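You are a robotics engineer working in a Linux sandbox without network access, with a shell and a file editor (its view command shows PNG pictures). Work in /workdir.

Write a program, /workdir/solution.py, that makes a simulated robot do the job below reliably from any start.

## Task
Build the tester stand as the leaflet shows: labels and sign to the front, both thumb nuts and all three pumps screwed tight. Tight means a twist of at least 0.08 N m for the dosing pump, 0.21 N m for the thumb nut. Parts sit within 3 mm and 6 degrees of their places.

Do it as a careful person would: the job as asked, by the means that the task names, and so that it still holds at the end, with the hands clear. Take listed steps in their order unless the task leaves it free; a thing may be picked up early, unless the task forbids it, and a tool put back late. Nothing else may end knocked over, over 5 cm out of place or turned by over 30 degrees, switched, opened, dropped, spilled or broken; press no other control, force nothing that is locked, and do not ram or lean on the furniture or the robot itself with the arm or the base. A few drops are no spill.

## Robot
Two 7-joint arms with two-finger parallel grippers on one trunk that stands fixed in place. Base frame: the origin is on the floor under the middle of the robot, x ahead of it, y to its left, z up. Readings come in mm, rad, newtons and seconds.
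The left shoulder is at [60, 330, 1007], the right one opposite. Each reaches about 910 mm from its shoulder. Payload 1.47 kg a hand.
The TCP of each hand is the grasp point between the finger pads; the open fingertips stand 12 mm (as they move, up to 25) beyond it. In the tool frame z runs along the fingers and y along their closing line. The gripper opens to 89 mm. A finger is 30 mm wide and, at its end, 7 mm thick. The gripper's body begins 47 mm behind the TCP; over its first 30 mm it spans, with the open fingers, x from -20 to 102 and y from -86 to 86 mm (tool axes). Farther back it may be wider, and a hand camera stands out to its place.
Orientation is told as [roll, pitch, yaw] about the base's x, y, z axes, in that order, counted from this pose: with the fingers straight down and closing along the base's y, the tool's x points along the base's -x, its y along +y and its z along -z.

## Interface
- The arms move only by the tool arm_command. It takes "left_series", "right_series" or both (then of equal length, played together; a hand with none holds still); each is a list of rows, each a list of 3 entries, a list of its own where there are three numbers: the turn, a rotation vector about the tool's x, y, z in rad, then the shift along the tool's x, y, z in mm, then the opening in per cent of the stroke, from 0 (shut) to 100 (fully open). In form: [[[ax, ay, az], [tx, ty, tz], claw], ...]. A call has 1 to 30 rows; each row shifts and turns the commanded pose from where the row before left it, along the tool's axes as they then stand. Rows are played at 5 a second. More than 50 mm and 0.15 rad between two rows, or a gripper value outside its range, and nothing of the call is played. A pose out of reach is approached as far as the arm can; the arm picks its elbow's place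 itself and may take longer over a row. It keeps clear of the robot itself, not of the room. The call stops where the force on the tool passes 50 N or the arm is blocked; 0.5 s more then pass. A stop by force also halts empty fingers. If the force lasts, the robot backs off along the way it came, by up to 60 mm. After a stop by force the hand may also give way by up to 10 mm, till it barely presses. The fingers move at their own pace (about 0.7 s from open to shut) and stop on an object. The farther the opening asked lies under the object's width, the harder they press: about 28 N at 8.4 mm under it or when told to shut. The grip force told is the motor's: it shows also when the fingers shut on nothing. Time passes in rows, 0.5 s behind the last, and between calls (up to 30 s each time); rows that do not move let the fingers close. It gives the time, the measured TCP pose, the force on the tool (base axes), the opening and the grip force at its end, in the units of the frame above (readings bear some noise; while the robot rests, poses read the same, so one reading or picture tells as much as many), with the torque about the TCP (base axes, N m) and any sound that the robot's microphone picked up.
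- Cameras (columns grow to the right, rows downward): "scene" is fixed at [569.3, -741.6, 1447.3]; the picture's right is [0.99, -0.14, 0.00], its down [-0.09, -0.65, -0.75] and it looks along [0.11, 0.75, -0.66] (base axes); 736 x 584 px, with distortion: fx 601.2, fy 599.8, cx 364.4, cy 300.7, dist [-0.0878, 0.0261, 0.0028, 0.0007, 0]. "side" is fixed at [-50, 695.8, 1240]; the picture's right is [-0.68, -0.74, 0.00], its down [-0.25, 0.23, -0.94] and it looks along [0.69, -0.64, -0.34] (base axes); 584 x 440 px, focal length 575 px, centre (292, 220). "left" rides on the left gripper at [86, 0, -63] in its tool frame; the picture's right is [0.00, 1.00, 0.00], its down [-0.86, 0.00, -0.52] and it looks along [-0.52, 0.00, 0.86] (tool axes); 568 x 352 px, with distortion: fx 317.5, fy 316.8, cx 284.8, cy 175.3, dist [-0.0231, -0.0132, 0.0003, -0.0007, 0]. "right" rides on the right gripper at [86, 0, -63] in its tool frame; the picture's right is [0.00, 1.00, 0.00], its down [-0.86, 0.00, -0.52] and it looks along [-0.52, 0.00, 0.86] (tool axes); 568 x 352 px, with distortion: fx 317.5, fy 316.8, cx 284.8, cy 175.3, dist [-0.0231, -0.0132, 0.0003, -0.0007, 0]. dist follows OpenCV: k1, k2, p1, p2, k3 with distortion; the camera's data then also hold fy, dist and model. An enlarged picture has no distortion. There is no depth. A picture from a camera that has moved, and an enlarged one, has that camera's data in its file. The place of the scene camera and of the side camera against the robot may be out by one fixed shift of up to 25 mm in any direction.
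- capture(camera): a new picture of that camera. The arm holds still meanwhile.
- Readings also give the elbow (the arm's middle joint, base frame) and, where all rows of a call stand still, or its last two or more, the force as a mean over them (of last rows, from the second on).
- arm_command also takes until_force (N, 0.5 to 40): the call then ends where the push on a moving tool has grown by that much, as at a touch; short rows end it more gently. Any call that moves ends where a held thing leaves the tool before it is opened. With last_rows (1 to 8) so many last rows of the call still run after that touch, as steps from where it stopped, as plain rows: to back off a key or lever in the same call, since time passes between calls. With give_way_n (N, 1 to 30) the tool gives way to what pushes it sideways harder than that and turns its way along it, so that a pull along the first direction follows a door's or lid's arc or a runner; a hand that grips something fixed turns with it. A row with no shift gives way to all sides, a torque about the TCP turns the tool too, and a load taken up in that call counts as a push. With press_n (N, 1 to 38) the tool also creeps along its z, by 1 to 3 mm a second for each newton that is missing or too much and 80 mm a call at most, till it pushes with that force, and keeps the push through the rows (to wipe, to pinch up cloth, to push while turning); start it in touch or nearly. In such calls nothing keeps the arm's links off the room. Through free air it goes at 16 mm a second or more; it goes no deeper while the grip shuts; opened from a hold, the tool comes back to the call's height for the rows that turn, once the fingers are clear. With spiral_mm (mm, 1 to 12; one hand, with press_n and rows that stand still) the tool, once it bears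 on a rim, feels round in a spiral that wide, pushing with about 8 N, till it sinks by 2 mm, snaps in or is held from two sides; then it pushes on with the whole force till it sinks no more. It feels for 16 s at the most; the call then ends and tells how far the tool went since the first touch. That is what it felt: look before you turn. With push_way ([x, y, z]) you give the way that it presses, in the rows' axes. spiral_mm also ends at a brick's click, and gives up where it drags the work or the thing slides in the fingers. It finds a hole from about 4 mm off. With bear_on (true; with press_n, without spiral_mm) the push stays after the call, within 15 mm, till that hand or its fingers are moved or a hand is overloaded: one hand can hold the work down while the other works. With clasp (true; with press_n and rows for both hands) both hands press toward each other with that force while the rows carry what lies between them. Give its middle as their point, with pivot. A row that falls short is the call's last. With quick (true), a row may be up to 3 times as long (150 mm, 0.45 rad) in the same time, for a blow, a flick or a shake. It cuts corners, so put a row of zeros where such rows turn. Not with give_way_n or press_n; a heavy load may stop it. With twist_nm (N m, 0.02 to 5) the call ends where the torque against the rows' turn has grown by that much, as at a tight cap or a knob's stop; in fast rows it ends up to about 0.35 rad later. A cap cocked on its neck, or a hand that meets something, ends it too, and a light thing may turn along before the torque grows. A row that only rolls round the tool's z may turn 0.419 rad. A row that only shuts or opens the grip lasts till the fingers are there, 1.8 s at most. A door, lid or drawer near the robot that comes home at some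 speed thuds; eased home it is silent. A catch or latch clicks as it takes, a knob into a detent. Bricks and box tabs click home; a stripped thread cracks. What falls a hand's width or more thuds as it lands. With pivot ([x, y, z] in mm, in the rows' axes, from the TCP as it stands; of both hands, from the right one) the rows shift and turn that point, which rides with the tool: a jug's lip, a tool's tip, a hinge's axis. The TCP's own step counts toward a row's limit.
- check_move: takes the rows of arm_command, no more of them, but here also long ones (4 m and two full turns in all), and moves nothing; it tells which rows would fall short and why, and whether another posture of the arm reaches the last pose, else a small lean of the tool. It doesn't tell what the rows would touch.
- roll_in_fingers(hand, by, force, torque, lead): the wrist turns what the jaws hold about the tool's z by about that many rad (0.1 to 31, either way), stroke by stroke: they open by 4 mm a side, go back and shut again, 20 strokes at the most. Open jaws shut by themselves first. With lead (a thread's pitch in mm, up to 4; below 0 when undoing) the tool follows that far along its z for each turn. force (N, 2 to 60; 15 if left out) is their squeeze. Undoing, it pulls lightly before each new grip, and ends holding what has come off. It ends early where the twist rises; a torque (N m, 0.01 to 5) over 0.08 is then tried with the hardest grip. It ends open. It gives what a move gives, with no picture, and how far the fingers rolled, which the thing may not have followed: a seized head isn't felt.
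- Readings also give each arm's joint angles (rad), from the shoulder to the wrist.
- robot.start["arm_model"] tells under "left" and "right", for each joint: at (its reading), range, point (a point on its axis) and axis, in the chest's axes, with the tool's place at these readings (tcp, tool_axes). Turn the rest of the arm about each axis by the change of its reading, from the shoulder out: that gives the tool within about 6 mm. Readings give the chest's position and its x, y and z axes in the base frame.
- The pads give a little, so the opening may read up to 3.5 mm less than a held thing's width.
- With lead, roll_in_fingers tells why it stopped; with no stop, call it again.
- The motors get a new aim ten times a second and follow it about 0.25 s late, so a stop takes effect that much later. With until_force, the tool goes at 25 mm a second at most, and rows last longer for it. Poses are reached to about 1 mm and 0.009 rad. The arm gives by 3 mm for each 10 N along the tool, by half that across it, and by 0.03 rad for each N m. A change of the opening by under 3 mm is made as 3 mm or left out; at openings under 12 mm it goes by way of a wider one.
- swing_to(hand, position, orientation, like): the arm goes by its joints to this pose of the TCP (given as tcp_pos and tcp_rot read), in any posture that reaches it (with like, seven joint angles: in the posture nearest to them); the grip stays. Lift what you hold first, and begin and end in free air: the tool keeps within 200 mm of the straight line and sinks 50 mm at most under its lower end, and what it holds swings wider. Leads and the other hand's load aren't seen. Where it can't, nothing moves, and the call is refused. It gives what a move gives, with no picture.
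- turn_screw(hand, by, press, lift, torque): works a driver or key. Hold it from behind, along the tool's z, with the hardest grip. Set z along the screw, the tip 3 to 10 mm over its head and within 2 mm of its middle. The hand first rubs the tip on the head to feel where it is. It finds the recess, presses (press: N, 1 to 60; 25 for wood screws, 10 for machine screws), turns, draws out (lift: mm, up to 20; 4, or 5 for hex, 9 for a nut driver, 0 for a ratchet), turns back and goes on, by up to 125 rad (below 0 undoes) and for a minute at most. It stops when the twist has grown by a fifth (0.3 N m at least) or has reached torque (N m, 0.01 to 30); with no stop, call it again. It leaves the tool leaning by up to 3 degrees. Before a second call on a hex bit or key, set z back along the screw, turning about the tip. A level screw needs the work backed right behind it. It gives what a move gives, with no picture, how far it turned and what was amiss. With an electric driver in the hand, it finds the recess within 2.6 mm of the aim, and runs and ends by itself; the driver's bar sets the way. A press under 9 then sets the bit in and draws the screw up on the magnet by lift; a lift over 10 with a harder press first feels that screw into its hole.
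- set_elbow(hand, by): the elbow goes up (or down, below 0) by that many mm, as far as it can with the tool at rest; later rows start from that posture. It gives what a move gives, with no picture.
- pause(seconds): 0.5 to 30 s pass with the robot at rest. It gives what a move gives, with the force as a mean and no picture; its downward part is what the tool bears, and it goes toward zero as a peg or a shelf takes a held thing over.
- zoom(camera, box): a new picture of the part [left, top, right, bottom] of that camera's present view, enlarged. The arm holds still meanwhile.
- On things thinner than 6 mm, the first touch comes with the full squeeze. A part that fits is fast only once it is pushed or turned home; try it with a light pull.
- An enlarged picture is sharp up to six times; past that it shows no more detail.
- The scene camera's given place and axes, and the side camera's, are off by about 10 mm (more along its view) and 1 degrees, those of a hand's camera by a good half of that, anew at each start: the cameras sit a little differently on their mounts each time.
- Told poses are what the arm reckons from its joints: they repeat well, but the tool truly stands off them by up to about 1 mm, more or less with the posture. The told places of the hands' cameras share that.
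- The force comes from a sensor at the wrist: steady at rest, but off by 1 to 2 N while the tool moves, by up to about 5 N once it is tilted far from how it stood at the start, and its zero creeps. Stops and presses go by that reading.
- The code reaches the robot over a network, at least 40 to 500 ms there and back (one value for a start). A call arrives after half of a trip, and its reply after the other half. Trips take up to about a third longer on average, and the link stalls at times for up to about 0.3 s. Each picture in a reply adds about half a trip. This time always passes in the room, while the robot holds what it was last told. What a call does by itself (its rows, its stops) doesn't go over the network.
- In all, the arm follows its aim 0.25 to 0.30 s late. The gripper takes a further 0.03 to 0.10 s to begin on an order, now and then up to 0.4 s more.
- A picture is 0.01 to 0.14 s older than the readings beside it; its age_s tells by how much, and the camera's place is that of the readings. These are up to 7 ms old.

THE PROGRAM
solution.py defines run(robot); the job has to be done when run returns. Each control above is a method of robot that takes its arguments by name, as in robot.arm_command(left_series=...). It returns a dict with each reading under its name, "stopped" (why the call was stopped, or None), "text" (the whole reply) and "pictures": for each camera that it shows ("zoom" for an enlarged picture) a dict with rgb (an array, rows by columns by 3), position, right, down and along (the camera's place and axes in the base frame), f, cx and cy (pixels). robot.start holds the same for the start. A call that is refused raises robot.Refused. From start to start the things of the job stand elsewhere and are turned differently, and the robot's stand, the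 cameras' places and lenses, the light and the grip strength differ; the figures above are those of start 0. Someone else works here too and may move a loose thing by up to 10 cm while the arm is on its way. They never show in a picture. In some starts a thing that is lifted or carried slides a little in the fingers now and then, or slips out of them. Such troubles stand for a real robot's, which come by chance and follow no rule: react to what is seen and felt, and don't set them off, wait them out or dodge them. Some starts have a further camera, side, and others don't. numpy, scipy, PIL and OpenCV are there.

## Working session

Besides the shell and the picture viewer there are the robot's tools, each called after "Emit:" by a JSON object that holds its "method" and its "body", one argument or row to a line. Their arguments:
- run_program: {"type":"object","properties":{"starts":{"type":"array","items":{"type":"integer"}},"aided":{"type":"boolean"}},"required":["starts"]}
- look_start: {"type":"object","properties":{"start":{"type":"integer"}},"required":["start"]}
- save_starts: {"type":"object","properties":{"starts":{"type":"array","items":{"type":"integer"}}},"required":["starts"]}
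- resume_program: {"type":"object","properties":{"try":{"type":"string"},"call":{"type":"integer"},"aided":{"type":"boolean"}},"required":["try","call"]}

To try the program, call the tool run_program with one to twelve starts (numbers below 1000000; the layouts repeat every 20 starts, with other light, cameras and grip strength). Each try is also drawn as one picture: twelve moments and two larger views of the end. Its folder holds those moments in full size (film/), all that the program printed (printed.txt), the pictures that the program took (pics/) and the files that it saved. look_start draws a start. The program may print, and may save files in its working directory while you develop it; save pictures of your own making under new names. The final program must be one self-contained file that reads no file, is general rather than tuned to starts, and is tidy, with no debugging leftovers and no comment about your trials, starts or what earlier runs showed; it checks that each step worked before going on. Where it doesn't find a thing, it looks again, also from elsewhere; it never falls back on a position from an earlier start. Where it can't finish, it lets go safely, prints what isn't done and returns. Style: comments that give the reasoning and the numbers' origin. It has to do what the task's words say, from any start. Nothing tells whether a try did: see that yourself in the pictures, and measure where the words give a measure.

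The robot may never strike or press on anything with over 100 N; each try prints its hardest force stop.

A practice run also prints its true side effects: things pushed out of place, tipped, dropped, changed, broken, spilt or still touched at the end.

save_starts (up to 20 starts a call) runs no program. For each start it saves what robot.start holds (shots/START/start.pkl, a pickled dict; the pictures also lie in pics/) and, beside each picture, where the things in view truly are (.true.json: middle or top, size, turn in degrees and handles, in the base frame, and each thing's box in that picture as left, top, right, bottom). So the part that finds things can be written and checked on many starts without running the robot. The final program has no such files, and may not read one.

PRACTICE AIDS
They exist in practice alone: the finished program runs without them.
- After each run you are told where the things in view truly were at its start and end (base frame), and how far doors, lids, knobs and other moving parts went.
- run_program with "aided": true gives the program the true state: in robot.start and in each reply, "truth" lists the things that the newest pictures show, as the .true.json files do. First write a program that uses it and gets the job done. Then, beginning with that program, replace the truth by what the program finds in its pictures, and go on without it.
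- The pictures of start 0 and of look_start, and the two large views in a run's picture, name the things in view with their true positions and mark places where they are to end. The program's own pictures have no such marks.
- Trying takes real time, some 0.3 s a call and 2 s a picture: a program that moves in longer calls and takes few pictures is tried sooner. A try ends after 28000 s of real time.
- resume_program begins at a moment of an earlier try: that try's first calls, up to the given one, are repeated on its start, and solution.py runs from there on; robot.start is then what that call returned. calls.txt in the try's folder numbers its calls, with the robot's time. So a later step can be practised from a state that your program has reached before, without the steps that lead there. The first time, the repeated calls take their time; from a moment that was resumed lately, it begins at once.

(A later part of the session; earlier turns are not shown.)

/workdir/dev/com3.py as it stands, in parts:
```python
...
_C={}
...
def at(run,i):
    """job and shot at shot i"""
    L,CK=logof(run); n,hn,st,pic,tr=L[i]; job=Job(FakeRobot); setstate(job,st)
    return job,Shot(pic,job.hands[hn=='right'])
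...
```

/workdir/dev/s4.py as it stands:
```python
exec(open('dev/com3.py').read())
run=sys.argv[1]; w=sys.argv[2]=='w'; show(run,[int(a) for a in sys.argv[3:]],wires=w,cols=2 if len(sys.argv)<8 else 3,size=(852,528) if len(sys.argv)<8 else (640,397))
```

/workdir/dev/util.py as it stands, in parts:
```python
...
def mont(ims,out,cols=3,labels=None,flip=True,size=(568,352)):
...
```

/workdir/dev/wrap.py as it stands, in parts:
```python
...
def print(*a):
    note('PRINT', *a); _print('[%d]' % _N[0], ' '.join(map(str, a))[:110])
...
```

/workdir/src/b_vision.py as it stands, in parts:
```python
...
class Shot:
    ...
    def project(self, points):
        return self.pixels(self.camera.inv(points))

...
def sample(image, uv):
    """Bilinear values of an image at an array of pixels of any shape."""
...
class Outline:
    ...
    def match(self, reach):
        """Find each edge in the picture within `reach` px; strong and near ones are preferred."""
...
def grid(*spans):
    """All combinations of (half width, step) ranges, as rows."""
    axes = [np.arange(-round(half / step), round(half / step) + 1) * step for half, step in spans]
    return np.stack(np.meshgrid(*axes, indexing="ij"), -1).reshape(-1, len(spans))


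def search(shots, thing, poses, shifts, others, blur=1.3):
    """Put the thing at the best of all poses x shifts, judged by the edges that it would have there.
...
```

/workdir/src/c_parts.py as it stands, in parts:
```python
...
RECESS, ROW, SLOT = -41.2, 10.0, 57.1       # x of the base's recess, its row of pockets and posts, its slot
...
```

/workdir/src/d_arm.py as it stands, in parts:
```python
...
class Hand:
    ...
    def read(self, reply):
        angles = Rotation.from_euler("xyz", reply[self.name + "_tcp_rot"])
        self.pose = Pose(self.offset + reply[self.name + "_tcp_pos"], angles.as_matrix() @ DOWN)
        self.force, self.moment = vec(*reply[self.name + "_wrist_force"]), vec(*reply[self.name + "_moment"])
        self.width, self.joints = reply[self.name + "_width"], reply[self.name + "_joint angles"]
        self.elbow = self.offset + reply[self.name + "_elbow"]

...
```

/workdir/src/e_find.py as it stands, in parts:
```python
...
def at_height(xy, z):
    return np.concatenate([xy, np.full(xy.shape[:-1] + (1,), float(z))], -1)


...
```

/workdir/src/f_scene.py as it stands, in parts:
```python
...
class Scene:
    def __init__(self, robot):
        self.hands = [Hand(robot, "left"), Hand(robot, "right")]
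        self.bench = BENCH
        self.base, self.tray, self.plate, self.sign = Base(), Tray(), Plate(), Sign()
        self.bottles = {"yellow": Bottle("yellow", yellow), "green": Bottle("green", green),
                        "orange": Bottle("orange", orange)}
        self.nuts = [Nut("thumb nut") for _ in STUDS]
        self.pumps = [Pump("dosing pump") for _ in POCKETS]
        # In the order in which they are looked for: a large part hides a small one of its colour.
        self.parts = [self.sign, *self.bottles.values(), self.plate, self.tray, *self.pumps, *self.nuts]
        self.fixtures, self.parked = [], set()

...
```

```bash
cd /workdir; dev/T 044_start81 150 215 m
```

```text
150 l n=1  (710.0, 3.0, 852.6; yaw 90.0, tilt 12.1) F[-0.2 -0.3 -0.3] M[ 0.05 -0.03  0.01] w=60.5
151 l n=5  (709.9, 2.9, 922.5; yaw 90.0, tilt 12.3) F[-0.1 -0.3  0.2] M[ 0.06 -0.02  0.02] w=60.5
152 l n=14  (592.9, -2.6, 960.0; yaw -0.1, tilt 24.1) F[-0.1 -0.3 -0.3] M[ 0.04 -0.03  0.04] w=88.5
153 capt l shot 32
   # refine ('locking plate', (11.0, -0.7, 96.2; yaw -0.0, tilt 0.0)) 0.94 
   # check locking plate False 1.2 0.3 (1.0, -0.7, 0.2; yaw -0.0, tilt 0.0)
   # ==== STEP thumb nut call 153
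154 l n=26  (479.9, 399.3, 1022.2; yaw 179.9, tilt 0.3) F[-0.2 -0.5 -0.5] M[ 0.08 -0.02  0.01] w=88.5
155 r n=8  (549.1, -199.9, 838.4; yaw -179.9, tilt 0.1) F[-0.2  0.6  0.1] M[-0.09 -0.02  0.01] w=88.5
156 capt r shot 33
   # refine ('thumb nut', (548.7, -201.6, 739.4; yaw 0.0, tilt 0.0)) 0.87 
157 r n=1  (549.1, -200.0, 838.8; yaw -179.9, tilt 0.1) F[-0.2  0.6  0. ] M[-0.1  -0.02  0.01] w=38.4
158 r n=2  (549.3, -200.7, 824.1; yaw -179.9, tilt 0.0) F[-0.1  0.8  0.2] M[-0.11 -0.01  0.01] w=38.4
159 r n=15 {'until_force': 4.0} (549.2, -200.4, 769.6; yaw -179.9, tilt 0.1) F[0.  0.8 0.2] M[-0.13  0.01  0.01] w=38.4
160 r n=1  (549.1, -200.5, 769.6; yaw -179.9, tilt 0.0) F[0.  0.8 0.4] M[-0.12  0.01  0.01] w=28.0
161 r n=9 {'until_force': 12.0} (549.0, -200.8, 798.8; yaw -179.9, tilt 0.1) F[-0.2  0.7 -0.5] M[-0.11 -0.02  0.  ] w=28.0
162 r n=15  (549.1, -200.8, 917.0; yaw 179.6, tilt 0.1) F[-0.1  0.8  0.2] M[-0.12  0.    0.01] w=14.3 STOP row 5 (right hand): the held thing left the tool; the commanded pose is now the mea
   # PRINT trouble: the right hand stopped: row 5 (right hand): the held thing left the tool; the commanded pose is now the measured one
163 r n=1  (549.0, -200.9, 916.8; yaw 179.6, tilt 0.1) F[0.  0.6 0. ] M[-0.1   0.01  0.01] w=38.4
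164 r n=6  (548.9, -200.3, 987.1; yaw 179.6, tilt 0.0) F[-0.2  0.7  0.1] M[-0.1  -0.01  0.  ] w=38.4
165 r n=26  (416.7, -196.9, 991.5; yaw 0.2, tilt 3.9) F[0.1 0.4 0.2] M[-0.07  0.03  0.  ] w=88.8
166 capt r shot 34
167 r n=15  (566.2, -129.4, 985.4; yaw -100.3, tilt 6.1) F[-0.2  0.7  0.2] M[-0.1  -0.03  0.  ] w=88.8
168 capt r shot 35
   # refine ('thumb nut', (548.5, -255.3, 739.4; yaw -0.0, tilt 0.0)) 0.57 
   # find ('thumb nut', (548.5, -255.3, 739.4; yaw -0.0, tilt 0.0)) True 
169 r n=12  (548.1, -254.5, 839.3; yaw 179.9, tilt 0.2) F[0.1 0.7 0.1] M[-0.11  0.04  0.01] w=88.8
170 capt r shot 36
   # refine ('thumb nut', (551.0, -256.9, 739.4; yaw 0.0, tilt 0.0)) 0.76 
171 r n=1  (548.2, -254.6, 839.3; yaw 180.0, tilt 0.2) F[-0.1  0.8  0. ] M[-0.12  0.    0.  ] w=38.9
172 r n=2  (551.2, -254.6, 823.7; yaw 180.0, tilt 0.2) F[0.  0.6 0. ] M[-0.1   0.02  0.01] w=38.9
173 r n=15 {'until_force': 4.0} (551.3, -256.4, 768.6; yaw 180.0, tilt 0.3) F[ 0.   0.4 -0.1] M[-0.07  0.02  0.01] w=38.9
174 r n=1  (551.4, -256.4, 768.8; yaw 180.0, tilt 0.3) F[-0.1  0.3  0.3] M[-0.07  0.02  0.01] w=28.0
175 r n=9 {'until_force': 12.0} (551.2, -256.4, 799.5; yaw -180.0, tilt 0.2) F[ 0.1  0.6 -0.8] M[-0.09  0.02  0.  ] w=28.0
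176 r n=9  (709.8, -127.4, 921.8; yaw 179.9, tilt 0.4) F[-0.1  0.6 -1.1] M[-0.09 -0.01  0.  ] w=28.0
177 capt r shot 37
   # refine ('thumb nut', (-0.4, -0.1, 30.9; yaw 180.0, tilt 0.0)) 0.56 
178 l n=19  (609.5, -12.8, 1015.3; yaw -50.1, tilt 29.2) F[-0.3 -0.4 -0.4] M[ 0.03 -0.06  0.04] w=88.5
179 capt l shot 38
180 l n=19  (480.2, 399.7, 1023.5; yaw -179.9, tilt 0.2) F[-0.6 -0.6 -0.5] M[ 0.08 -0.09  0.01] w=88.5
   # refine ('thumb nut', (-2.0, -0.0, 33.0; yaw -180.0, tilt 0.2)) 0.6 
   # refine ('thumb nut', (-4.4, -0.1, 33.7; yaw 180.0, tilt 7.8)) 0.65 
   # sight ('thumb nut', (-2.0, -0.0, 33.0; yaw -180.0, tilt 0.2)) None 
181 r n=3  (711.6, -126.4, 906.7; yaw 180.0, tilt 0.2) F[-0.1  0.4 -0.6] M[-0.07  0.    0.01] w=28.0
182 r n=2  (711.0, -128.2, 906.7; yaw 180.0, tilt 0.2) F[ 0.1  0.5 -0.6] M[-0.07  0.02  0.01] w=28.0
183 r n=2  (711.6, -126.7, 906.4; yaw 180.0, tilt 0.2) F[ 0.1  0.3 -0.6] M[-0.05  0.03  0.01] w=28.0
184 r n=2  (712.1, -127.6, 906.2; yaw -179.5, tilt 0.3) F[ 0.2  0.4 -0.5] M[-0.06  0.04  0.01] w=28.0
185 r n=8 {'until_force': 4.0} (711.5, -127.6, 890.9; yaw -180.0, tilt 0.7) F[ 0.   1.1 -0.1] M[-0.05  0.02  0.01] w=28.0 STOP row 6 (right hand): touch
186 r n=2  (711.3, -127.6, 893.8; yaw 180.0, tilt 0.4) F[-0.1  0.4 -0.7] M[-0.05  0.    0.  ] w=28.0
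187 r n=9 {'until_force': 4.0} (711.7, -126.8, 878.4; yaw 179.9, tilt 0.1) F[ 0.1  0.9 -0.5] M[-0.1   0.03  0.01] w=28.0
   # short thumb nut -3.1
188 r n=3 {'press_n': 4.0} (711.9, -126.9, 873.3; yaw -180.0, tilt 0.2) F[ 0.3  2.2 -0.8] M[-0.06  0.01  0.  ] w=28.0
189 r n=9 {'press_n': 3.5, 'twist_nm': 0.2} (709.7, -126.9, 869.0; yaw 32.3, tilt 0.3) F[-3.2  1.2  0.8] M[-0.02  0.12  0.01] w=27.7
   # stroke thumb nut (11.8, -124.4, 96.0; yaw -147.7, tilt 0.3) 148 False
190 r n=1  (711.7, -127.8, 868.6; yaw 32.3, tilt 0.3) F[ 0.   0.4 -0.1] M[-0.07  0.01  0.  ] w=38.9
191 r n=15  (711.5, -127.5, 869.1; yaw -12.7, tilt 0.2) F[ 0.   0.4 -0.2] M[-0.06  0.02  0.  ] w=38.9
192 r n=2  (709.1, -126.7, 871.8; yaw -12.8, tilt 0.3) F[0.  0.4 0. ] M[-0.07  0.02  0.01] w=38.9
193 r n=1  (709.2, -126.6, 872.0; yaw -12.8, tilt 0.3) F[0.1 1.1 0. ] M[-0.07  0.02  0.  ] w=27.7
194 r n=17 {'press_n': 3.5, 'twist_nm': 0.2} (709.7, -127.2, 870.2; yaw 32.3, tilt 0.3) F[0.7 1.8 3.6] M[ 0.03 -0.04  0.  ] w=26.0
   # stroke thumb nut (11.0, -125.9, 106.4; yaw -102.6, tilt 0.3) 462 False
195 r n=1  (709.1, -127.7, 868.5; yaw 32.2, tilt 0.3) F[-0.1  0.5  0. ] M[-0.07  0.    0.  ] w=38.4
196 r n=15  (709.6, -127.2, 869.5; yaw -12.3, tilt 0.5) F[ 0.   0.4 -0.1] M[-0.07  0.01  0.  ] w=38.4
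197 r n=2  (709.5, -127.8, 871.4; yaw -12.9, tilt 0.4) F[-0.1  0.4 -0.1] M[-0.08  0.01  0.  ] w=38.4
198 r n=1  (709.4, -127.2, 871.6; yaw -12.9, tilt 0.3) F[ 0.1  2.7 -0.1] M[-0.03  0.01  0.  ] w=26.0
199 r n=17 {'press_n': 3.5, 'twist_nm': 0.2} (709.5, -127.0, 869.9; yaw 32.3, tilt 0.3) F[-0.8  1.2  4. ] M[-0.03  0.07  0.01] w=26.0
   # stroke thumb nut (9.6, -125.3, 105.4; yaw -57.4, tilt 0.1) 777 False
200 r n=1  (709.4, -127.1, 869.7; yaw 32.1, tilt 0.3) F[ 0.2  0.5 -0.1] M[-0.08  0.04  0.  ] w=38.4
201 r n=15  (709.5, -127.0, 868.9; yaw -11.8, tilt 0.3) F[ 0.2  0.6 -0.1] M[-0.1   0.04  0.  ] w=38.4
202 r n=2  (709.3, -127.7, 871.5; yaw -12.4, tilt 0.4) F[ 0.1  0.4 -0.2] M[-0.06  0.03  0.  ] w=38.4
203 r n=1  (709.2, -126.9, 871.6; yaw -12.4, tilt 0.3) F[ 0.1  2.3 -0.2] M[-0.02  0.02  0.  ] w=26.0
204 r n=17 {'press_n': 3.5, 'twist_nm': 0.2} (709.5, -127.3, 870.4; yaw 32.1, tilt 0.1) F[0.1 2.2 3.3] M[-0.02  0.08  0.01] w=26.0
   # stroke thumb nut (9.9, -125.4, 104.7; yaw -13.0, tilt 0.4) 1093 False
205 r n=1  (709.8, -128.0, 868.5; yaw 32.2, tilt 0.1) F[ 0.2  0.6 -0.3] M[-0.1   0.04  0.  ] w=38.4
206 r n=15  (709.7, -128.0, 868.8; yaw -12.9, tilt 0.3) F[ 0.   0.7 -0.8] M[-0.1   0.02  0.  ] w=38.4
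207 r n=2  (709.2, -127.4, 872.1; yaw -13.0, tilt 0.3) F[ 0.   0.6 -0.2] M[-0.09  0.02  0.  ] w=38.4
208 r n=1  (709.2, -127.0, 872.3; yaw -13.0, tilt 0.3) F[ 0.2  1.7 -0.2] M[-0.08  0.04  0.  ] w=26.0
209 r n=17 {'press_n': 3.5, 'twist_nm': 0.2} (709.1, -127.0, 870.3; yaw 32.2, tilt 0.3) F[-0.7  0.7  3.9] M[-0.02  0.05  0.01] w=26.0
   # stroke thumb nut (9.9, -125.3, 102.9; yaw 32.2, tilt 0.4) 1407 False
210 r n=1  (709.2, -126.7, 867.2; yaw 32.4, tilt 0.0) F[ 0.3  0.2 -0.4] M[-0.03  0.06  0.  ] w=38.4
211 r n=15  (709.2, -127.2, 867.1; yaw -12.4, tilt 0.1) F[ 0.2  0.6 -0.2] M[-0.09  0.05  0.  ] w=38.4
212 r n=2  (709.0, -127.6, 873.4; yaw -12.5, tilt 0.1) F[-0.1  0.6 -0.2] M[-0.09  0.    0.  ] w=38.4
213 r n=1  (708.9, -127.2, 873.3; yaw -12.5, tilt 0.1) F[ 0.3  1.7 -0.2] M[-0.05  0.04  0.  ] w=26.0
214 r n=17 {'press_n': 3.5, 'twist_nm': 0.2} (709.7, -127.2, 870.6; yaw 31.9, tilt 0.3) F[0.6 1.6 3. ] M[-0.07  0.04  0.01] w=26.0
   # stroke thumb nut (10.4, -125.2, 100.8; yaw 76.6, tilt 0.2) 1723 False
215 r n=1  (708.9, -127.3, 868.1; yaw 32.0, tilt 0.1) F[ 0.2  0.6 -0.2] M[-0.08  0.05  0.01] w=38.4
```

```bash
cd /workdir && for s in 72 74 77 80 82 75; do echo == $s; grep -n "dosing pump" runs/044_start$s/trace.txt | grep "refine\|TIGHT\|stroke\|spiral\|short" | sed 's/ cpu.*//; s/dosing pump//g' | awk -F'#' '{print $2}' | tail -n +4 | cut -c1-100 | grep -v "refine.*(10\.\|refine.*(9\." | tr '\n' ';' | sed "s/refine ('', /R/g; s/ tilt [0-9.]*//g; s/stroke  ([^;]*; /S /g" | fold -w 220; echo; done
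```

```text
== 72
 R(755.4, -299.6, 831.5; yaw 1.5,)) 0.99; R(755.3, -229.7, 831.5; yaw 1.1,)) 0.96; R(557.9, -18.9, 831.5; yaw -126.0,)) 0.5; R(754.7, -369.3, 831.5; yaw 0.6,)) 0.88; R(-0.1, -0.0, 27.6; yaw 180.0,)) 0.77; short  -0.6; S 
yaw 37.0,) 323 False; S yaw -143.5,) 504 False; S yaw 36.4,) 684 False; S yaw -2.3,) 723 True; TIGHT  turned 723 yaw -2; R(754.7, -299.5, 831.5; yaw -0.3,)) 0.91; R(0.3, -0.0, 27.7; yaw 180.0,)) 0.82; short  -0.8; S yaw 
41.5,) 318 False; S yaw -138.1,) 498 False; S yaw 41.6,) 678 False; S yaw 3.7,) 716 True; TIGHT  turned 716 yaw 4; R(754.5, -229.7, 831.5; yaw -0.7,)) 0.82; R(-1.2, -0.0, 31.0; yaw 180.0,)) 0.85; short  -0.1; S yaw 173.1
,) 187 False; S yaw -7.1,) 367 False; S yaw 173.2,) 546 False; S yaw -4.0,) 723 True; TIGHT  turned 723 yaw -4;
== 74
 R(750.4, -128.4, 832.3; yaw 53.1,)) 0.27; R(755.1, -300.8, 832.3; yaw 1.0,)) 0.99; R(501.7, 349.6, 832.3; yaw -106.8,)) 0.26; R(750.4, -128.4, 832.3; yaw 53.1,)) 0.27; R(755.1, -300.8, 832.3; yaw 1.0,)) 0.99; R(754.1, -
370.4, 832.3; yaw 0.3,)) 0.94; R(-1.0, -0.0, 29.0; yaw 180.0,)) 0.74; R(-1.4, 0.0, 29.6; yaw -180.0,)) 0.51; R(-0.4, -0.1, 29.6; yaw -180.0,)) 0.55; short  -0.4; R(11.0, -71.8, 111.9; yaw 0.0,)) 0.99; S yaw 36.6,) 323 Fa
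lse; S yaw -143.6,) 503 False; S yaw 37.1,) 682 False; S yaw -20.5,) 740 True; TIGHT  turned 740 yaw -20; R(754.0, -300.6, 832.3; yaw -0.2,)) 0.93; R(-0.1, -0.0, 28.9; yaw 180.0,)) 0.89; short  -0.7; S yaw 41.8,) 318 Fal
se; S yaw -137.9,) 498 False; S yaw 41.7,) 678 False; S yaw -7.9,) 728 True; TIGHT  turned 728 yaw -8; R(754.1, -230.4, 832.3; yaw -0.4,)) 0.76; R(-1.9, -0.0, 30.7; yaw 180.0,)) 0.86; spiral  5.2; short  -0.3; S yaw 172.
7,) 187 False; S yaw -7.0,) 367 False; S yaw 173.4,) 547 False; S yaw -4.9,) 725 True; TIGHT  turned 725 yaw -5;
== 77
 R(557.2, 18.1, 831.6; yaw -126.0,)) 0.39; R(754.7, -300.1, 831.6; yaw 1.7,)) 0.98; R(754.8, -370.1, 831.6; yaw -0.0,)) 1.0; R(0.2, 0.0, 28.1; yaw 180.0,)) 0.87; short  -0.5; S yaw 36.2,) 324 False; S yaw -144.1,) 504 Fa
lse; S yaw 36.1,) 684 False; S yaw -13.0,) 733 True; TIGHT  turned 733 yaw -13; R(754.4, -300.2, 831.6; yaw 0.1,)) 0.94; R(-0.2, -0.0, 28.3; yaw 180.0,)) 0.92; spiral  3.9; short  -1.7; S yaw 41.7,) 318 False; S yaw -138
.0,) 498 False; S yaw 41.3,) 679 False; S yaw 1.3,) 719 True; TIGHT  turned 719 yaw 1; R(754.2, -230.2, 831.6; yaw -0.1,)) 0.82; R(-1.6, -0.0, 31.6; yaw 180.0,)) 0.83; spiral  4.5; short  -0.6; S yaw 173.0,) 187 False; S
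 yaw -6.4,) 367 False; S yaw 173.4,) 547 False; S yaw -8.0,) 728 True; TIGHT  turned 728 yaw -8;
== 80
 R(754.7, -301.2, 831.0; yaw 1.4,)) 0.98; R(754.9, -231.3, 831.0; yaw 1.1,)) 0.85; R(558.0, -21.7, 831.0; yaw -54.0,)) 0.38; R(558.3, 16.9, 831.0; yaw -18.0,)) 0.33; R(753.9, -370.3, 831.0; yaw 0.5,)) 0.9; R(-0.8, -0.0, 
28.1; yaw 180.0,)) 0.88; short  -0.4; S yaw 36.0,) 324 False; S yaw -143.9,) 504 False; S yaw 36.5,) 683 False; S yaw -2.4,) 722 True; TIGHT  turned 722 yaw -2; R(753.9, -300.4, 831.0; yaw -0.0,)) 0.91; R(-1.1, -0.0, 27.
9; yaw 180.0,)) 0.85; short  -0.1; S yaw 41.7,) 318 False; S yaw -138.2,) 498 False; S yaw 42.0,) 678 False; S yaw 3.3,) 717 True; TIGHT  turned 717 yaw 3; R(754.0, -230.0, 831.0; yaw 0.4,)) 0.83; R(-2.5, -0.0, 31.3; yaw
 180.0,)) 0.74; R(-2.9, -0.1, 31.7; yaw 180.0,)) 0.52; R(-5.5, 0.1, 33.4; yaw -180.0,)) 0.55; short  -0.2; S yaw 172.9,) 187 False; S yaw -7.2,) 367 False; S yaw 172.7,) 547 False; S yaw -2.2,) 722 True; TIGHT  turned 72
2 yaw -2;
== 82
 R(754.4, -300.6, 832.0; yaw 1.1,)) 0.98; R(754.1, -370.4, 832.0; yaw -0.2,)) 0.93; R(-0.5, 0.0, 27.9; yaw 180.0,)) 0.78; short  -0.3; S yaw 35.8,) 324 False; S yaw -144.9,) 505 False; S yaw 36.2,) 684 False; S yaw -4.1,
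) 724 True; TIGHT  turned 724 yaw -4; R(754.2, -300.5, 832.0; yaw 0.1,)) 0.92; R(-0.4, -0.1, 28.7; yaw 180.0,)) 0.86; short  -0.3; S yaw 41.0,) 319 False; S yaw -138.7,) 499 False; S yaw 40.9,) 679 False; S yaw -0.2,) 72
0 True; TIGHT  turned 720 yaw 0; R(754.0, -230.6, 832.0; yaw -0.2,)) 0.92; R(-1.0, -0.1, 29.9; yaw 180.0,)) 0.77; short  -0.8; S yaw 172.1,) 188 False; S yaw -8.2,) 368 False; S yaw 172.1,) 548 False; S yaw -6.3,) 726 Tr
ue; TIGHT  turned 726 yaw -6;
== 75
 R(754.7, -301.0, 831.6; yaw 1.2,)) 0.98; R(753.6, -370.0, 831.6; yaw -0.2,)) 0.93; R(0.6, -0.0, 27.7; yaw 180.0,)) 0.8; short  -0.6; S yaw 36.7,) 323 False; S yaw -143.7,) 504 False; S yaw 37.1,) 683 False; S yaw -4.1,)
 724 True; TIGHT  turned 724 yaw -4; R(754.3, -300.7, 831.6; yaw -0.6,)) 0.93; R(-0.3, -0.1, 28.8; yaw 180.0,)) 0.91; short  -0.6; S yaw 41.7,) 318 False; S yaw -137.8,) 498 False; S yaw 42.2,) 678 False; S yaw 4.1,) 716
 True; TIGHT  turned 716 yaw 4; R(754.0, -230.3, 831.6; yaw -0.3,)) 0.77; R(-0.9, -0.1, 31.3; yaw 180.0,)) 0.91; short  -0.0; S yaw 173.3,) 187 False; S yaw -7.3,) 367 False; S yaw 172.9,) 547 False; S yaw -4.7,) 725 Tru
e; TIGHT  turned 725 yaw -5;
```

```bash
cd /workdir && grep -n "STEP" runs/044_start74/trace.txt | tail -5 | tr '\n' ' '; echo; a=$(grep "STEP dosing" runs/044_start74/trace.txt | head -1 | awk '{print $NF}'); dev/T 044_start74 $((a+7)) $((a+32)) m | cut -c1-150
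```

```text
293:   # ==== STEP thumb nut call 180 395:   # ==== STEP dosing pump call 260 476:   # ==== STEP dosing pump call 319 556:   # ==== STEP dosing pump call 380 634:   # ==== STEP sign call 438 
267 r n=1  (752.5, -370.4, 861.0; yaw -179.8, tilt 6.4) F[-1.3  0.4  2.1] M[-0.03 -0.12 -0.01] w=30.8
268 r n=24 {'until_force': 12.0} (752.4, -370.9, 950.4; yaw -179.8, tilt 5.5) F[-0.8  0.1 -0.3] M[ 0.   -0.11 -0.01] w=30.8
269 r n=18  (706.1, -72.3, 984.8; yaw -179.8, tilt 6.1) F[-0.4  0.2  0. ] M[-0.01 -0.05  0.  ] w=30.8
270 capt r shot 34
   # refine ('dosing pump', (-1.0, -0.0, 29.0; yaw 180.0, tilt 6.0)) 0.74 
271 l n=19  (605.4, 29.5, 1025.7; yaw -50.2, tilt 29.1) F[0.5 0.4 1.2] M[-0.02  0.13 -0.08] w=88.8
272 capt l shot 35
273 l n=19  (479.8, 399.6, 1021.9; yaw 180.0, tilt 0.2) F[0.8 0.2 1.2] M[-0.04  0.11  0.  ] w=88.8
   # refine ('dosing pump', (-1.4, 0.0, 29.6; yaw -180.0, tilt 5.7)) 0.51 
   # refine ('dosing pump', (-0.4, -0.1, 29.6; yaw -180.0, tilt 0.4)) 0.55 
   # sight ('dosing pump', (-1.4, 0.0, 29.6; yaw -180.0, tilt 5.7)) None 
274 r n=3  (709.0, -73.1, 969.2; yaw 179.7, tilt 5.7) F[-1.3  0.5 -0.3] M[-0.06 -0.18 -0.02] w=30.8
275 r n=24 {'until_force': 4.0} (709.0, -72.4, 882.3; yaw 179.7, tilt 5.8) F[-0.5  0.4  0.2] M[-0.07 -0.06  0.  ] w=30.8 STOP row 24 (right hand): tou
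276 r n=2  (708.7, -72.5, 882.8; yaw 179.7, tilt 5.7) F[-1.1 -0.1 -2.6] M[ 0.   -0.1   0.01] w=30.8
277 r n=3 {'until_force': 4.0} (709.5, -72.2, 882.4; yaw 179.7, tilt 5.9) F[-1.2  0.   1.7] M[-0.01 -0.13  0.  ] w=30.8
   # short dosing pump -0.4
278 r n=3 {'press_n': 4.0} (710.0, -72.0, 882.3; yaw 179.6, tilt 6.0) F[-1.2 -0.3  3.2] M[ 0.01 -0.13  0.  ] w=30.8
279 r n=1  (709.3, -72.6, 879.5; yaw 179.6, tilt 6.0) F[-0.6  0.3 -0.1] M[-0.04 -0.08 -0.01] w=43.2
280 r n=5  (709.8, -72.5, 949.5; yaw 179.6, tilt 6.0) F[-0.7  0.4  0. ] M[-0.04 -0.09 -0.01] w=43.2
281 r n=26  (600.2, -75.1, 961.1; yaw 0.2, tilt 23.8) F[-0.7  0.2 -0.2] M[ 0.03 -0.09 -0.03] w=88.8
282 capt r shot 36
   # refine ('dosing pump', (11.0, -71.8, 111.9; yaw 0.0, tilt 0.1)) 0.99 
   # check dosing pump False 1.0 -1.0 (1.0, 0.2, -1.1; yaw 0.0, tilt 0.1)
283 r n=5  (708.9, -72.7, 947.9; yaw -0.1, tilt 1.2) F[-0.6  0.4  0.1] M[-0.05 -0.09 -0.01] w=43.2
284 capt r shot 37
285 r n=2  (710.6, -72.0, 922.8; yaw -0.2, tilt 0.3) F[-0.8  0.3  0. ] M[-0.03 -0.11  0.  ] w=43.2
286 r n=13 {'until_force': 4.0} (710.9, -72.5, 878.3; yaw -0.2, tilt 0.3) F[-0.9  0.3 -0.3] M[-0.04 -0.12  0.  ] w=43.2
287 r n=1  (710.8, -72.5, 878.3; yaw -0.2, tilt 0.3) F[-0.8  0.3 -0.3] M[-0.05 -0.11 -0.01] w=30.8
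288 r n=3 {'press_n': 4.0} (711.0, -72.4, 878.3; yaw -0.2, tilt 0.2) F[-2.4 -0.4  4.7] M[-0.08 -0.04  0.  ] w=30.8
289 r n=30 {'press_n': 3.5, 'twist_nm': 0.11} (710.9, -72.3, 875.5; yaw 36.3, tilt 0.2) F[-0.9  0.4  2.6] M[-0.09 -0.06  0.02] w=30.8
290 r n=1 {'press_n': 3.5, 'twist_nm': 0.11} (710.9, -72.3, 875.5; yaw 36.3, tilt 0.2) F[-1.7  0.2  3.8] M[-0.07 -0.04  0.01] w=30.8
   # stroke dosing pump (10.0, -72.0, 110.2; yaw 36.6, tilt 0.1) 323 False
291 r n=1  (710.7, -72.3, 875.4; yaw 36.1, tilt 0.2) F[-0.6  0.3 -0.1] M[-0.03 -0.07  0.  ] w=43.2
292 r n=4  (710.7, -72.0, 923.9; yaw 36.6, tilt 0.1) F[-0.6  0.3  0.3] M[-0.04 -0.08 -0.01] w=43.2
```

```bash
cd /workdir && for s in 72:3 74:2 77:1 77:2 77:3 80:3 82:3 75:1 75:2 75:3; do r=${s%:*}; k=${s#*:}; a=$(grep "STEP dosing" runs/044_start$r/trace.txt | sed -n ${k}p | awk '{print $NF}'); echo "== $s"; dev/T 044_start$r $((a+7)) $((a+40)) m | grep -v "#.*refine\|#.*sight" | grep -B3 -A1 -m1 "{'press_n': 4.0}" | sed "s/{'\([a-z]*\)_[a-z]*': [0-9.]*/\1/" | cut -c1-140; done
```

```text
== 72:3
403 r n=2  (700.6, 72.1, 884.2; yaw -179.8, tilt 18.1) F[-0.3  0.1 -2.3] M[0.   0.   0.01] w=30.8
404 r n=3 until} (700.5, 72.5, 883.6; yaw -179.9, tilt 18.4) F[ 0.7 -0.5  1. ] M[-0.01 -0.04  0.01] w=30.8
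   # short dosing pump -0.1
405 r n=3 press} (700.6, 72.6, 883.6; yaw -179.9, tilt 18.4) F[-0.5 -1.1  3.6] M[-0.04 -0.01  0.01] w=30.8
406 r n=1  (700.5, 72.7, 883.5; yaw -179.9, tilt 18.3) F[-0.2  0.3 -0.3] M[-0.03 -0.03  0.01] w=42.8
== 74:2
334 r n=2  (707.7, -0.7, 882.1; yaw 179.7, tilt 6.4) F[-0.9  0.2 -2.5] M[-0.05 -0.07  0.01] w=30.8
335 r n=3 until} (708.0, -0.6, 881.6; yaw 179.7, tilt 6.1) F[-1.2  0.6  1.2] M[-0.04 -0.13 -0.01] w=30.8
   # short dosing pump -0.7
336 r n=3 press} (708.6, -0.6, 881.5; yaw 179.7, tilt 6.2) F[-1.6 -0.2  3.6] M[ 0.   -0.16 -0.02] w=30.8
337 r n=1  (708.4, -0.7, 881.4; yaw 179.7, tilt 6.2) F[-0.6  0.2 -0.3] M[-0.01 -0.08 -0.01] w=43.2
== 77:1
298 r n=2  (706.6, -72.0, 968.1; yaw 179.4, tilt 6.2) F[ 0.1 -1.  -0.9] M[0.16 0.   0.02] w=30.8
299 r n=24 until} (707.4, -72.8, 881.7; yaw 179.9, tilt 6.2) F[ 0.4 -1.   1.9] M[ 0.13 -0.02  0.02] w=30.8
   # short dosing pump -0.5
300 r n=3 press} (707.5, -72.7, 881.6; yaw 179.9, tilt 6.2) F[-1.3 -1.7  3.8] M[0.14 0.   0.02] w=30.8
301 r n=1  (707.4, -72.8, 881.6; yaw 179.9, tilt 6.2) F[-0.1 -1.  -0.6] M[ 0.15 -0.03  0.01] w=42.7
== 77:2
   # spiral dosing pump 3.9
361 r n=3 press, 'spiral_mm': 3.0} (705.5, 0.6, 880.8; yaw 179.9, tilt 6.9) F[ 0.4 -2.   0.3] M[ 0.16 -0.07  0.02] w=30.4 STOP row 3 (right 
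   # short dosing pump -1.7
362 r n=3 press} (705.9, 0.4, 880.7; yaw 179.9, tilt 7.0) F[-0.9 -2.6  4.4] M[0.15 0.   0.04] w=30.4
363 r n=1  (705.9, 0.4, 880.6; yaw 179.9, tilt 7.0) F[-0.1 -1.2 -0.8] M[ 0.18 -0.05  0.02] w=42.7
== 77:3
   # spiral dosing pump 4.5
421 r n=3 press, 'spiral_mm': 3.0} (701.9, 69.5, 883.7; yaw -179.2, tilt 18.8) F[-1.9 -0.9  0. ] M[ 0.16 -0.15  0.07] w=30.8 STOP row 3 (rig
   # short dosing pump -0.6
422 r n=3 press} (703.0, 70.4, 883.6; yaw -179.2, tilt 19.1) F[-3.2 -1.   4.3] M[ 0.1  -0.14  0.06] w=30.4
423 r n=1  (703.0, 70.4, 883.4; yaw -179.2, tilt 19.1) F[-0.8 -1.3 -0.8] M[ 0.18 -0.16  0.06] w=42.7
== 80:3
414 r n=2  (702.6, 71.5, 884.7; yaw 179.6, tilt 17.3) F[ 1.  -0.4 -1.3] M[0.04 0.2  0.02] w=30.7
415 r n=3 until} (702.6, 71.9, 884.1; yaw -179.8, tilt 17.9) F[1.2 0.3 1.8] M[0.07 0.13 0.01] w=30.7
   # short dosing pump -0.2
416 r n=3 press} (702.8, 71.9, 884.0; yaw -179.8, tilt 17.9) F[ 1.3 -0.1  3.5] M[0.05 0.19 0.02] w=30.7
417 r n=1  (702.8, 72.0, 881.2; yaw -179.8, tilt 17.8) F[ 0.8 -0.9  0.6] M[0.13 0.14 0.03] w=42.8
== 82:3
397 r n=2  (700.2, 72.5, 882.9; yaw -179.0, tilt 12.0) F[ 0.4  0.9 -1.7] M[-0.16  0.01 -0.03] w=30.8
398 r n=3 until} (701.2, 71.9, 882.0; yaw -179.0, tilt 12.5) F[0.3 1.3 1.8] M[-0.17  0.1  -0.03] w=30.8
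   # short dosing pump -0.8
399 r n=3 press} (701.2, 71.9, 881.9; yaw -179.1, tilt 12.6) F[0.5 1.2 3.3] M[-0.19  0.14 -0.04] w=30.8
400 r n=1  (701.2, 71.8, 879.9; yaw -179.0, tilt 12.6) F[0.1 1.1 0.5] M[-0.18  0.04 -0.04] w=42.7
== 75:1
260 r n=2  (705.4, -74.2, 966.1; yaw 179.5, tilt 5.6) F[-0.3  0.1 -0.3] M[ 0.   -0.04  0.  ] w=30.8
261 r n=24 until} (705.6, -73.1, 880.0; yaw -179.9, tilt 6.3) F[-0.5  0.7  2.5] M[ 0.04 -0.07  0.01] w=30.8
   # short dosing pump -0.6
262 r n=3 press} (705.6, -73.0, 880.0; yaw 180.0, tilt 6.3) F[-2.2 -0.3  4.5] M[ 0.   -0.03  0.  ] w=30.8
263 r n=1  (705.6, -73.0, 879.9; yaw 180.0, tilt 6.3) F[-0.5 -0.2  0. ] M[ 0.03 -0.06  0.  ] w=42.7
== 75:2
317 r n=2  (706.1, -1.1, 882.5; yaw 179.8, tilt 5.9) F[-0.2 -0.1 -2.5] M[ 0.01 -0.03 -0.01] w=30.8
318 r n=3 until} (706.2, -0.7, 881.3; yaw 179.8, tilt 6.0) F[-0.4  0.1  2.2] M[-0.05  0.03 -0.01] w=30.8
   # short dosing pump -0.6
319 r n=3 press} (706.3, -0.6, 881.2; yaw 179.8, tilt 6.0) F[-0.8 -0.2  3.9] M[-0.07  0.06 -0.01] w=30.8
320 r n=1  (706.2, -0.6, 881.2; yaw 179.9, tilt 6.0) F[-0.1 -0.1 -0.2] M[0.02 0.   0.  ] w=43.0
== 75:3
380 r n=2  (700.6, 71.1, 883.8; yaw -179.7, tilt 18.0) F[-0.5  0.2 -2.6] M[ 0.04 -0.05  0.  ] w=30.8
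381 r n=4 until} (700.6, 71.2, 882.7; yaw 179.8, tilt 18.1) F[-0.2 -0.8  2.4] M[-0.15 -0.08  0.  ] w=30.8
   # short dosing pump -0.0
382 r n=3 press} (700.7, 71.2, 882.7; yaw 179.8, tilt 18.1) F[-1.  -0.7  3.4] M[-0.15 -0.07 -0.01] w=30.8
383 r n=1  (700.5, 71.2, 882.5; yaw 179.8, tilt 18.1) F[-0.4 -0.1 -0.6] M[ 0.02 -0.07  0.01] w=42.7
```

```bash
cd /workdir && grep "capt\|STEP\|TIGHT" runs/044_start74/trace.txt | sed -n '/STEP dosing/,$p' | awk '{if($1=="#")printf "%s %s | ",$2,$3; else printf "%s%s ",$4,$6}'; echo; python3 dev/s4.py 044_start74 n 36 37 38 41 42 43
```

```text
==== STEP | r33 r34 l35 r36 r37 TIGHT dosing | r38 ==== STEP | r39 r40 r41 r42 TIGHT dosing | r43 ==== STEP | r44 r45 r46 l47 TIGHT dosing | l48 ==== STEP | l49 l50 r51 l52 l53 l54 l55 l56 l57 r58 
```

View /workdir/pics/m.png

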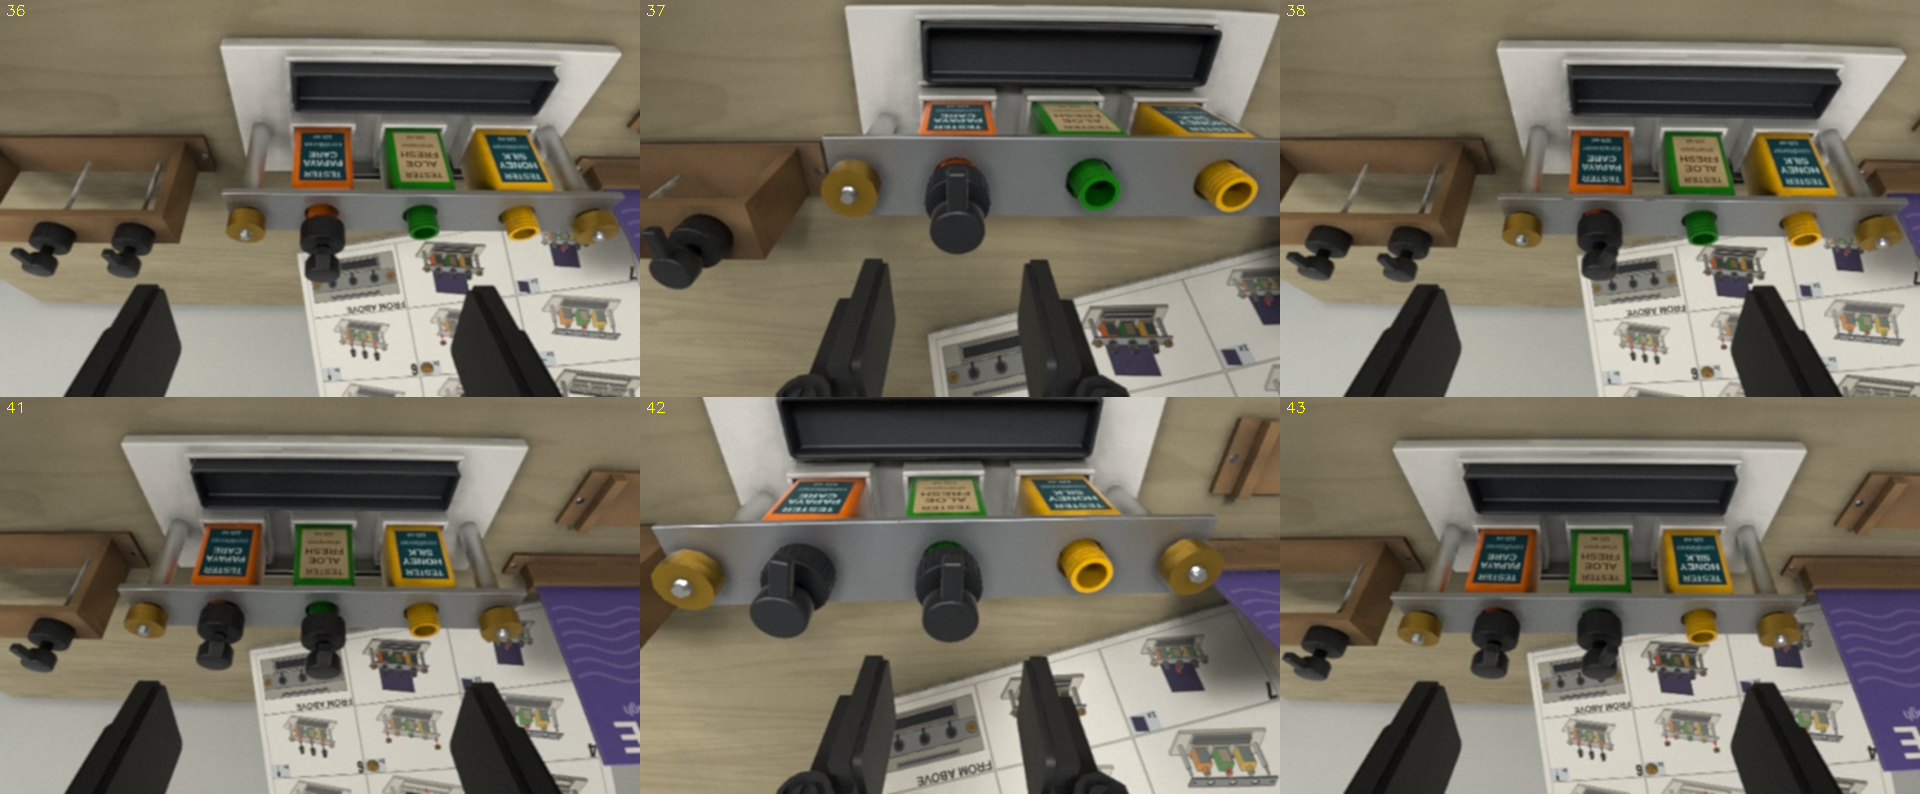

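```bash
cd /workdir && cat > /tmp/t.py <<'E'
import re,sys
truth={72:(-92,-91,-84),73:(-92,-92,-91),74:(-107,-107,-91),75:(-91,-91,-92),76:(-92,-91,-90),77:(-86,-101,-85),78:(-92,-91,-91),79:(-92,-91,-91),80:(-92,-91,-99),82:(-91,-91,-85),83:(-92,-92,-91)}
for s,tr in truth.items():
    T=open(f'/workdir/runs/044_start{s}/trace.txt').read()
    for k,blk in enumerate(T.split('STEP dosing')[1:]):
        L=blk.split('TIGHT')[0].split('\n')
        rows=[l for l in L if re.match(r'\d+ t=.* arm_',l)]
        def g(l):
            m=re.search(r'yaw (\S+), tilt (\S+)\) F\[(.*?)\] M\[(.*?)\] w=(\S+)',l); return float(m[1]),[float(x) for x in m[3].split()],[float(x) for x in m[4].split()],float(m[5])
        i=max(j for j,l in enumerate(rows) if 'twist_nm' in l)
        p=[j for j,l in enumerate(rows) if "{'press_n': 4.0}" in l]
        out=' '.join('%.0f:%.2f'%(g(l)[0],g(l)[2][2]) for l in rows[i:-1])
        print(s,k,tr[k]+90,'| F0',g(rows[p[-1]-1])[1],'F1',g(rows[p[-1]])[1],'|',out)
E
python3 /tmp/t.py
```

```text
72 0 -2 | F0 [0.5, 0.4, 0.6] F1 [-0.1, 0.3, 4.4] | -172:-0.12 -174:0.01 -176:0.16 -178:0.14 179:0.15 178:0.34 177:0.01
72 1 -1 | F0 [-0.2, 0.2, -0.1] F1 [-1.6, -0.9, 4.6] | -161:-0.13 -164:0.04 -166:0.15 -168:0.14 -170:0.15 -172:0.15 -174:0.41 -176:0.41 -177:0.01
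72 2 6 | F0 [0.2, -0.7, 1.0] F1 [-0.5, -0.6, 3.7] | 9:-0.05 8:0.01 5:0.12 3:0.13 1:0.12 -2:0.12 -4:0.23 -4:-0.01
73 0 -2 | F0 [-0.1, 0.9, 0.5] F1 [-0.4, 0.8, 3.9] | -172:-0.12 -174:0.02 -176:0.15 -179:0.15 179:0.16 177:0.25 176:0.01
73 1 -2 | F0 [0.3, 0.3, 0.2] F1 [-0.9, -0.5, 4.8] | -163:-0.10 -165:0.04 -167:0.17 -169:0.14 -171:0.30 -172:0.01
73 2 -1 | F0 [-0.2, 0.3, 0.3] F1 [-2.2, 1.4, 5.4] | 6:-0.13 4:0.03 3:0.15 0:0.15 -2:0.23 -4:0.21 -4:0.00
74 0 -17 | F0 [-0.8, 0.3, -0.3] F1 [-2.4, -0.4, 4.7] | 168:-0.14 166:0.02 164:0.15 162:0.26 159:0.24 159:0.00
74 1 -17 | F0 [-0.4, 0.1, -0.2] F1 [-1.5, -0.2, 4.5] | -171:-0.13 -173:0.01 -175:0.10 -177:0.13 -180:0.13 178:0.13 176:0.12 174:0.36 172:0.34 171:-0.01
74 2 -1 | F0 [0.0, -0.2, 1.0] F1 [-0.4, -0.2, 3.7] | 8:-0.12 6:0.02 4:0.15 2:0.15 -1:0.14 -3:0.29 -5:0.23 -6:0.01
75 0 -1 | F0 [-0.4, -0.1, -0.1] F1 [-2.2, -1.0, 4.9] | -174:-0.14 -176:0.02 -178:0.14 -180:0.14 178:0.31 176:0.27 175:0.00
75 1 -1 | F0 [-0.2, 0.7, 1.7] F1 [-0.4, 0.7, 4.4] | -158:-0.10 -160:0.02 -162:0.10 -165:0.11 -167:0.13 -169:0.14 -171:0.14 -174:0.14 -176:0.38 -176:0.00
75 2 -2 | F0 [-1.1, -0.3, 0.3] F1 [-2.3, 0.6, 5.2] | 6:-0.12 4:0.02 2:0.15 -0:0.13 -2:0.32 -4:0.29 -5:0.01
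76 0 -2 | F0 [-0.4, 0.1, -0.3] F1 [-1.8, 0.0, 4.5] | -173:-0.09 -174:0.02 -177:0.17 -179:0.16 179:0.17 176:0.17 174:0.19 172:0.16 170:0.16 169:0.02
76 1 -1 | F0 [-0.8, 0.0, -0.6] F1 [-2.7, -0.9, 5.3] | -165:-0.07 -167:0.06 -169:0.18 -172:0.18 -174:0.29 -176:0.32 -176:0.04
76 2 0 | F0 [0.1, 0.0, -0.2] F1 [-1.9, 0.9, 5.0] | 7:-0.11 5:0.02 3:0.15 0:0.14 -2:0.18 -4:0.15 -6:0.15 -9:0.13 -11:0.14 -11:0.01
77 0 4 | F0 [0.2, -1.0, -0.3] F1 [-1.9, -2.2, 4.8] | -178:-0.13 -180:0.01 178:0.15 176:0.15 174:0.15 171:0.14 169:0.28 167:0.29 167:0.00
77 1 -11 | F0 [-0.2, -1.0, -0.6] F1 [-0.7, -1.0, 4.9] | -166:-0.12 -168:0.04 -170:0.15 -172:0.13 -174:0.15 -176:0.27 -179:0.25 -179:0.02
77 2 5 | F0 [-0.1, 1.2, -0.4] F1 [-2.6, 2.4, 6.0] | 5:-0.14 3:0.01 1:0.15 -1:0.16 -4:0.14 -6:0.15 -8:0.19 -9:0.01
78 0 -2 | F0 [0.0, -0.2, -0.1] F1 [-1.4, -1.1, 4.9] | -174:-0.09 -176:0.01 -178:0.14 179:0.13 177:0.29 175:0.30 174:-0.01
78 1 -1 | F0 [0.1, -0.1, -0.2] F1 [-0.1, 0.1, 5.0] | -165:-0.16 -166:0.02 -168:0.15 -171:0.13 -173:0.21 -174:0.00
78 2 -1 | F0 [0.3, -0.1, -0.1] F1 [-1.2, 0.6, 4.9] | 9:-0.15 7:0.01 4:0.14 2:0.12 -0:0.13 -2:0.33 -2:0.01
79 0 -2 | F0 [-0.4, -0.1, -0.2] F1 [-1.6, -0.5, 4.9] | -173:-0.12 -175:0.01 -177:0.14 -179:0.13 179:0.32 176:0.28 176:0.00
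79 1 -1 | F0 [-0.5, 0.1, 0.2] F1 [-1.8, -0.3, 4.5] | -164:-0.10 -166:0.05 -168:0.14 -170:0.15 -173:0.14 -175:0.22 -177:0.38 -177:0.01
79 2 -1 | F0 [1.0, -0.1, 1.4] F1 [0.2, -0.2, 3.3] | 8:-0.03 6:0.03 4:0.14 2:0.15 -1:0.17 -3:0.14 -5:0.23 -6:0.01
80 0 -2 | F0 [0.2, -0.2, 0.3] F1 [-1.1, -0.9, 4.1] | -172:-0.15 -174:0.02 -176:0.13 -178:0.15 179:0.13 178:0.34 177:-0.01
80 1 -1 | F0 [0.7, -0.4, 0.1] F1 [0.6, -0.4, 3.8] | -166:-0.09 -168:0.02 -170:0.15 -173:0.16 -175:0.13 -177:0.25 -177:0.00
80 2 -9 | F0 [0.0, 0.8, 0.4] F1 [-1.6, 1.4, 5.3] | 6:-0.12 4:0.02 2:0.16 -0:0.17 -2:0.38 -3:0.01
82 0 -1 | F0 [-0.4, 1.3, 0.4] F1 [-1.1, 1.0, 4.3] | -172:-0.14 -175:0.01 -176:0.14 -179:0.15 179:0.12 177:0.21 176:0.00
82 1 -1 | F0 [0.0, 1.6, 0.5] F1 [-0.1, 1.5, 5.0] | -166:-0.14 -168:0.02 -170:0.14 -173:0.12 -175:0.08 -177:0.39 -180:0.39 -180:0.00
82 2 5 | F0 [0.4, -0.5, 0.7] F1 [-0.5, -0.5, 4.6] | 5:-0.15 3:0.00 1:0.13 -1:0.15 -3:0.16 -6:0.24 -6:0.01
83 0 -2 | F0 [-0.6, 1.0, 0.6] F1 [-1.5, 0.9, 4.0] | -172:-0.09 -174:0.02 -176:0.16 -178:0.15 179:0.15 177:0.36 175:0.32 175:0.02
83 1 -2 | F0 [-0.2, 0.3, 0.5] F1 [-1.4, -0.4, 4.9] | -162:-0.12 -164:0.02 -166:0.15 -168:0.15 -171:0.16 -173:0.42 -173:0.01
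83 2 -1 | F0 [0.8, -0.4, 0.7] F1 [-0.4, 0.2, 4.3] | 9:-0.12 7:0.03 5:0.15 2:0.17 0:0.15 -2:0.30 -2:0.01
```

```bash
cd /workdir && cat > /tmp/v.py <<'E'
exec(open('/workdir/dev/com3.py').read())
import re
ims=[];lab=[]
for s,k,tr in ((72,2,6),(77,0,4),(77,1,-11),(77,2,5),(80,2,-9),(82,2,5),(74,1,-17),(75,2,-2),(75,1,-1),(75,0,-1)):
    T=open(f'/workdir/runs/044_start{s}/trace.txt').read()
    blk=T.split('STEP dosing')[1:][k].split('stroke')[0]
    i=int(re.findall(r'shot (\d+)',blk)[-1])
    job,sh=at(f'044_start{s}',i); _C.clear()
    c=job.base.pose((ROW,(-72,0,72)[k],113+36))
    g=grid((40,0.25),(30,0.25)).reshape(321,241,2)
    pts=at_height(g+c[:2],c[2])
    im=sample(sh.rgb,sh.project(pts)); im=np.clip((im/255)**0.6*300,0,255).astype(np.uint8); im[:,120,0]=255
    ims.append(im); lab.append(f'{s}:{k} {tr}')
mont(ims,'pics/m.png',cols=5,labels=lab,flip=False,size=(241,321))
E
python3 /tmp/v.py
```

```text
(no output)
```

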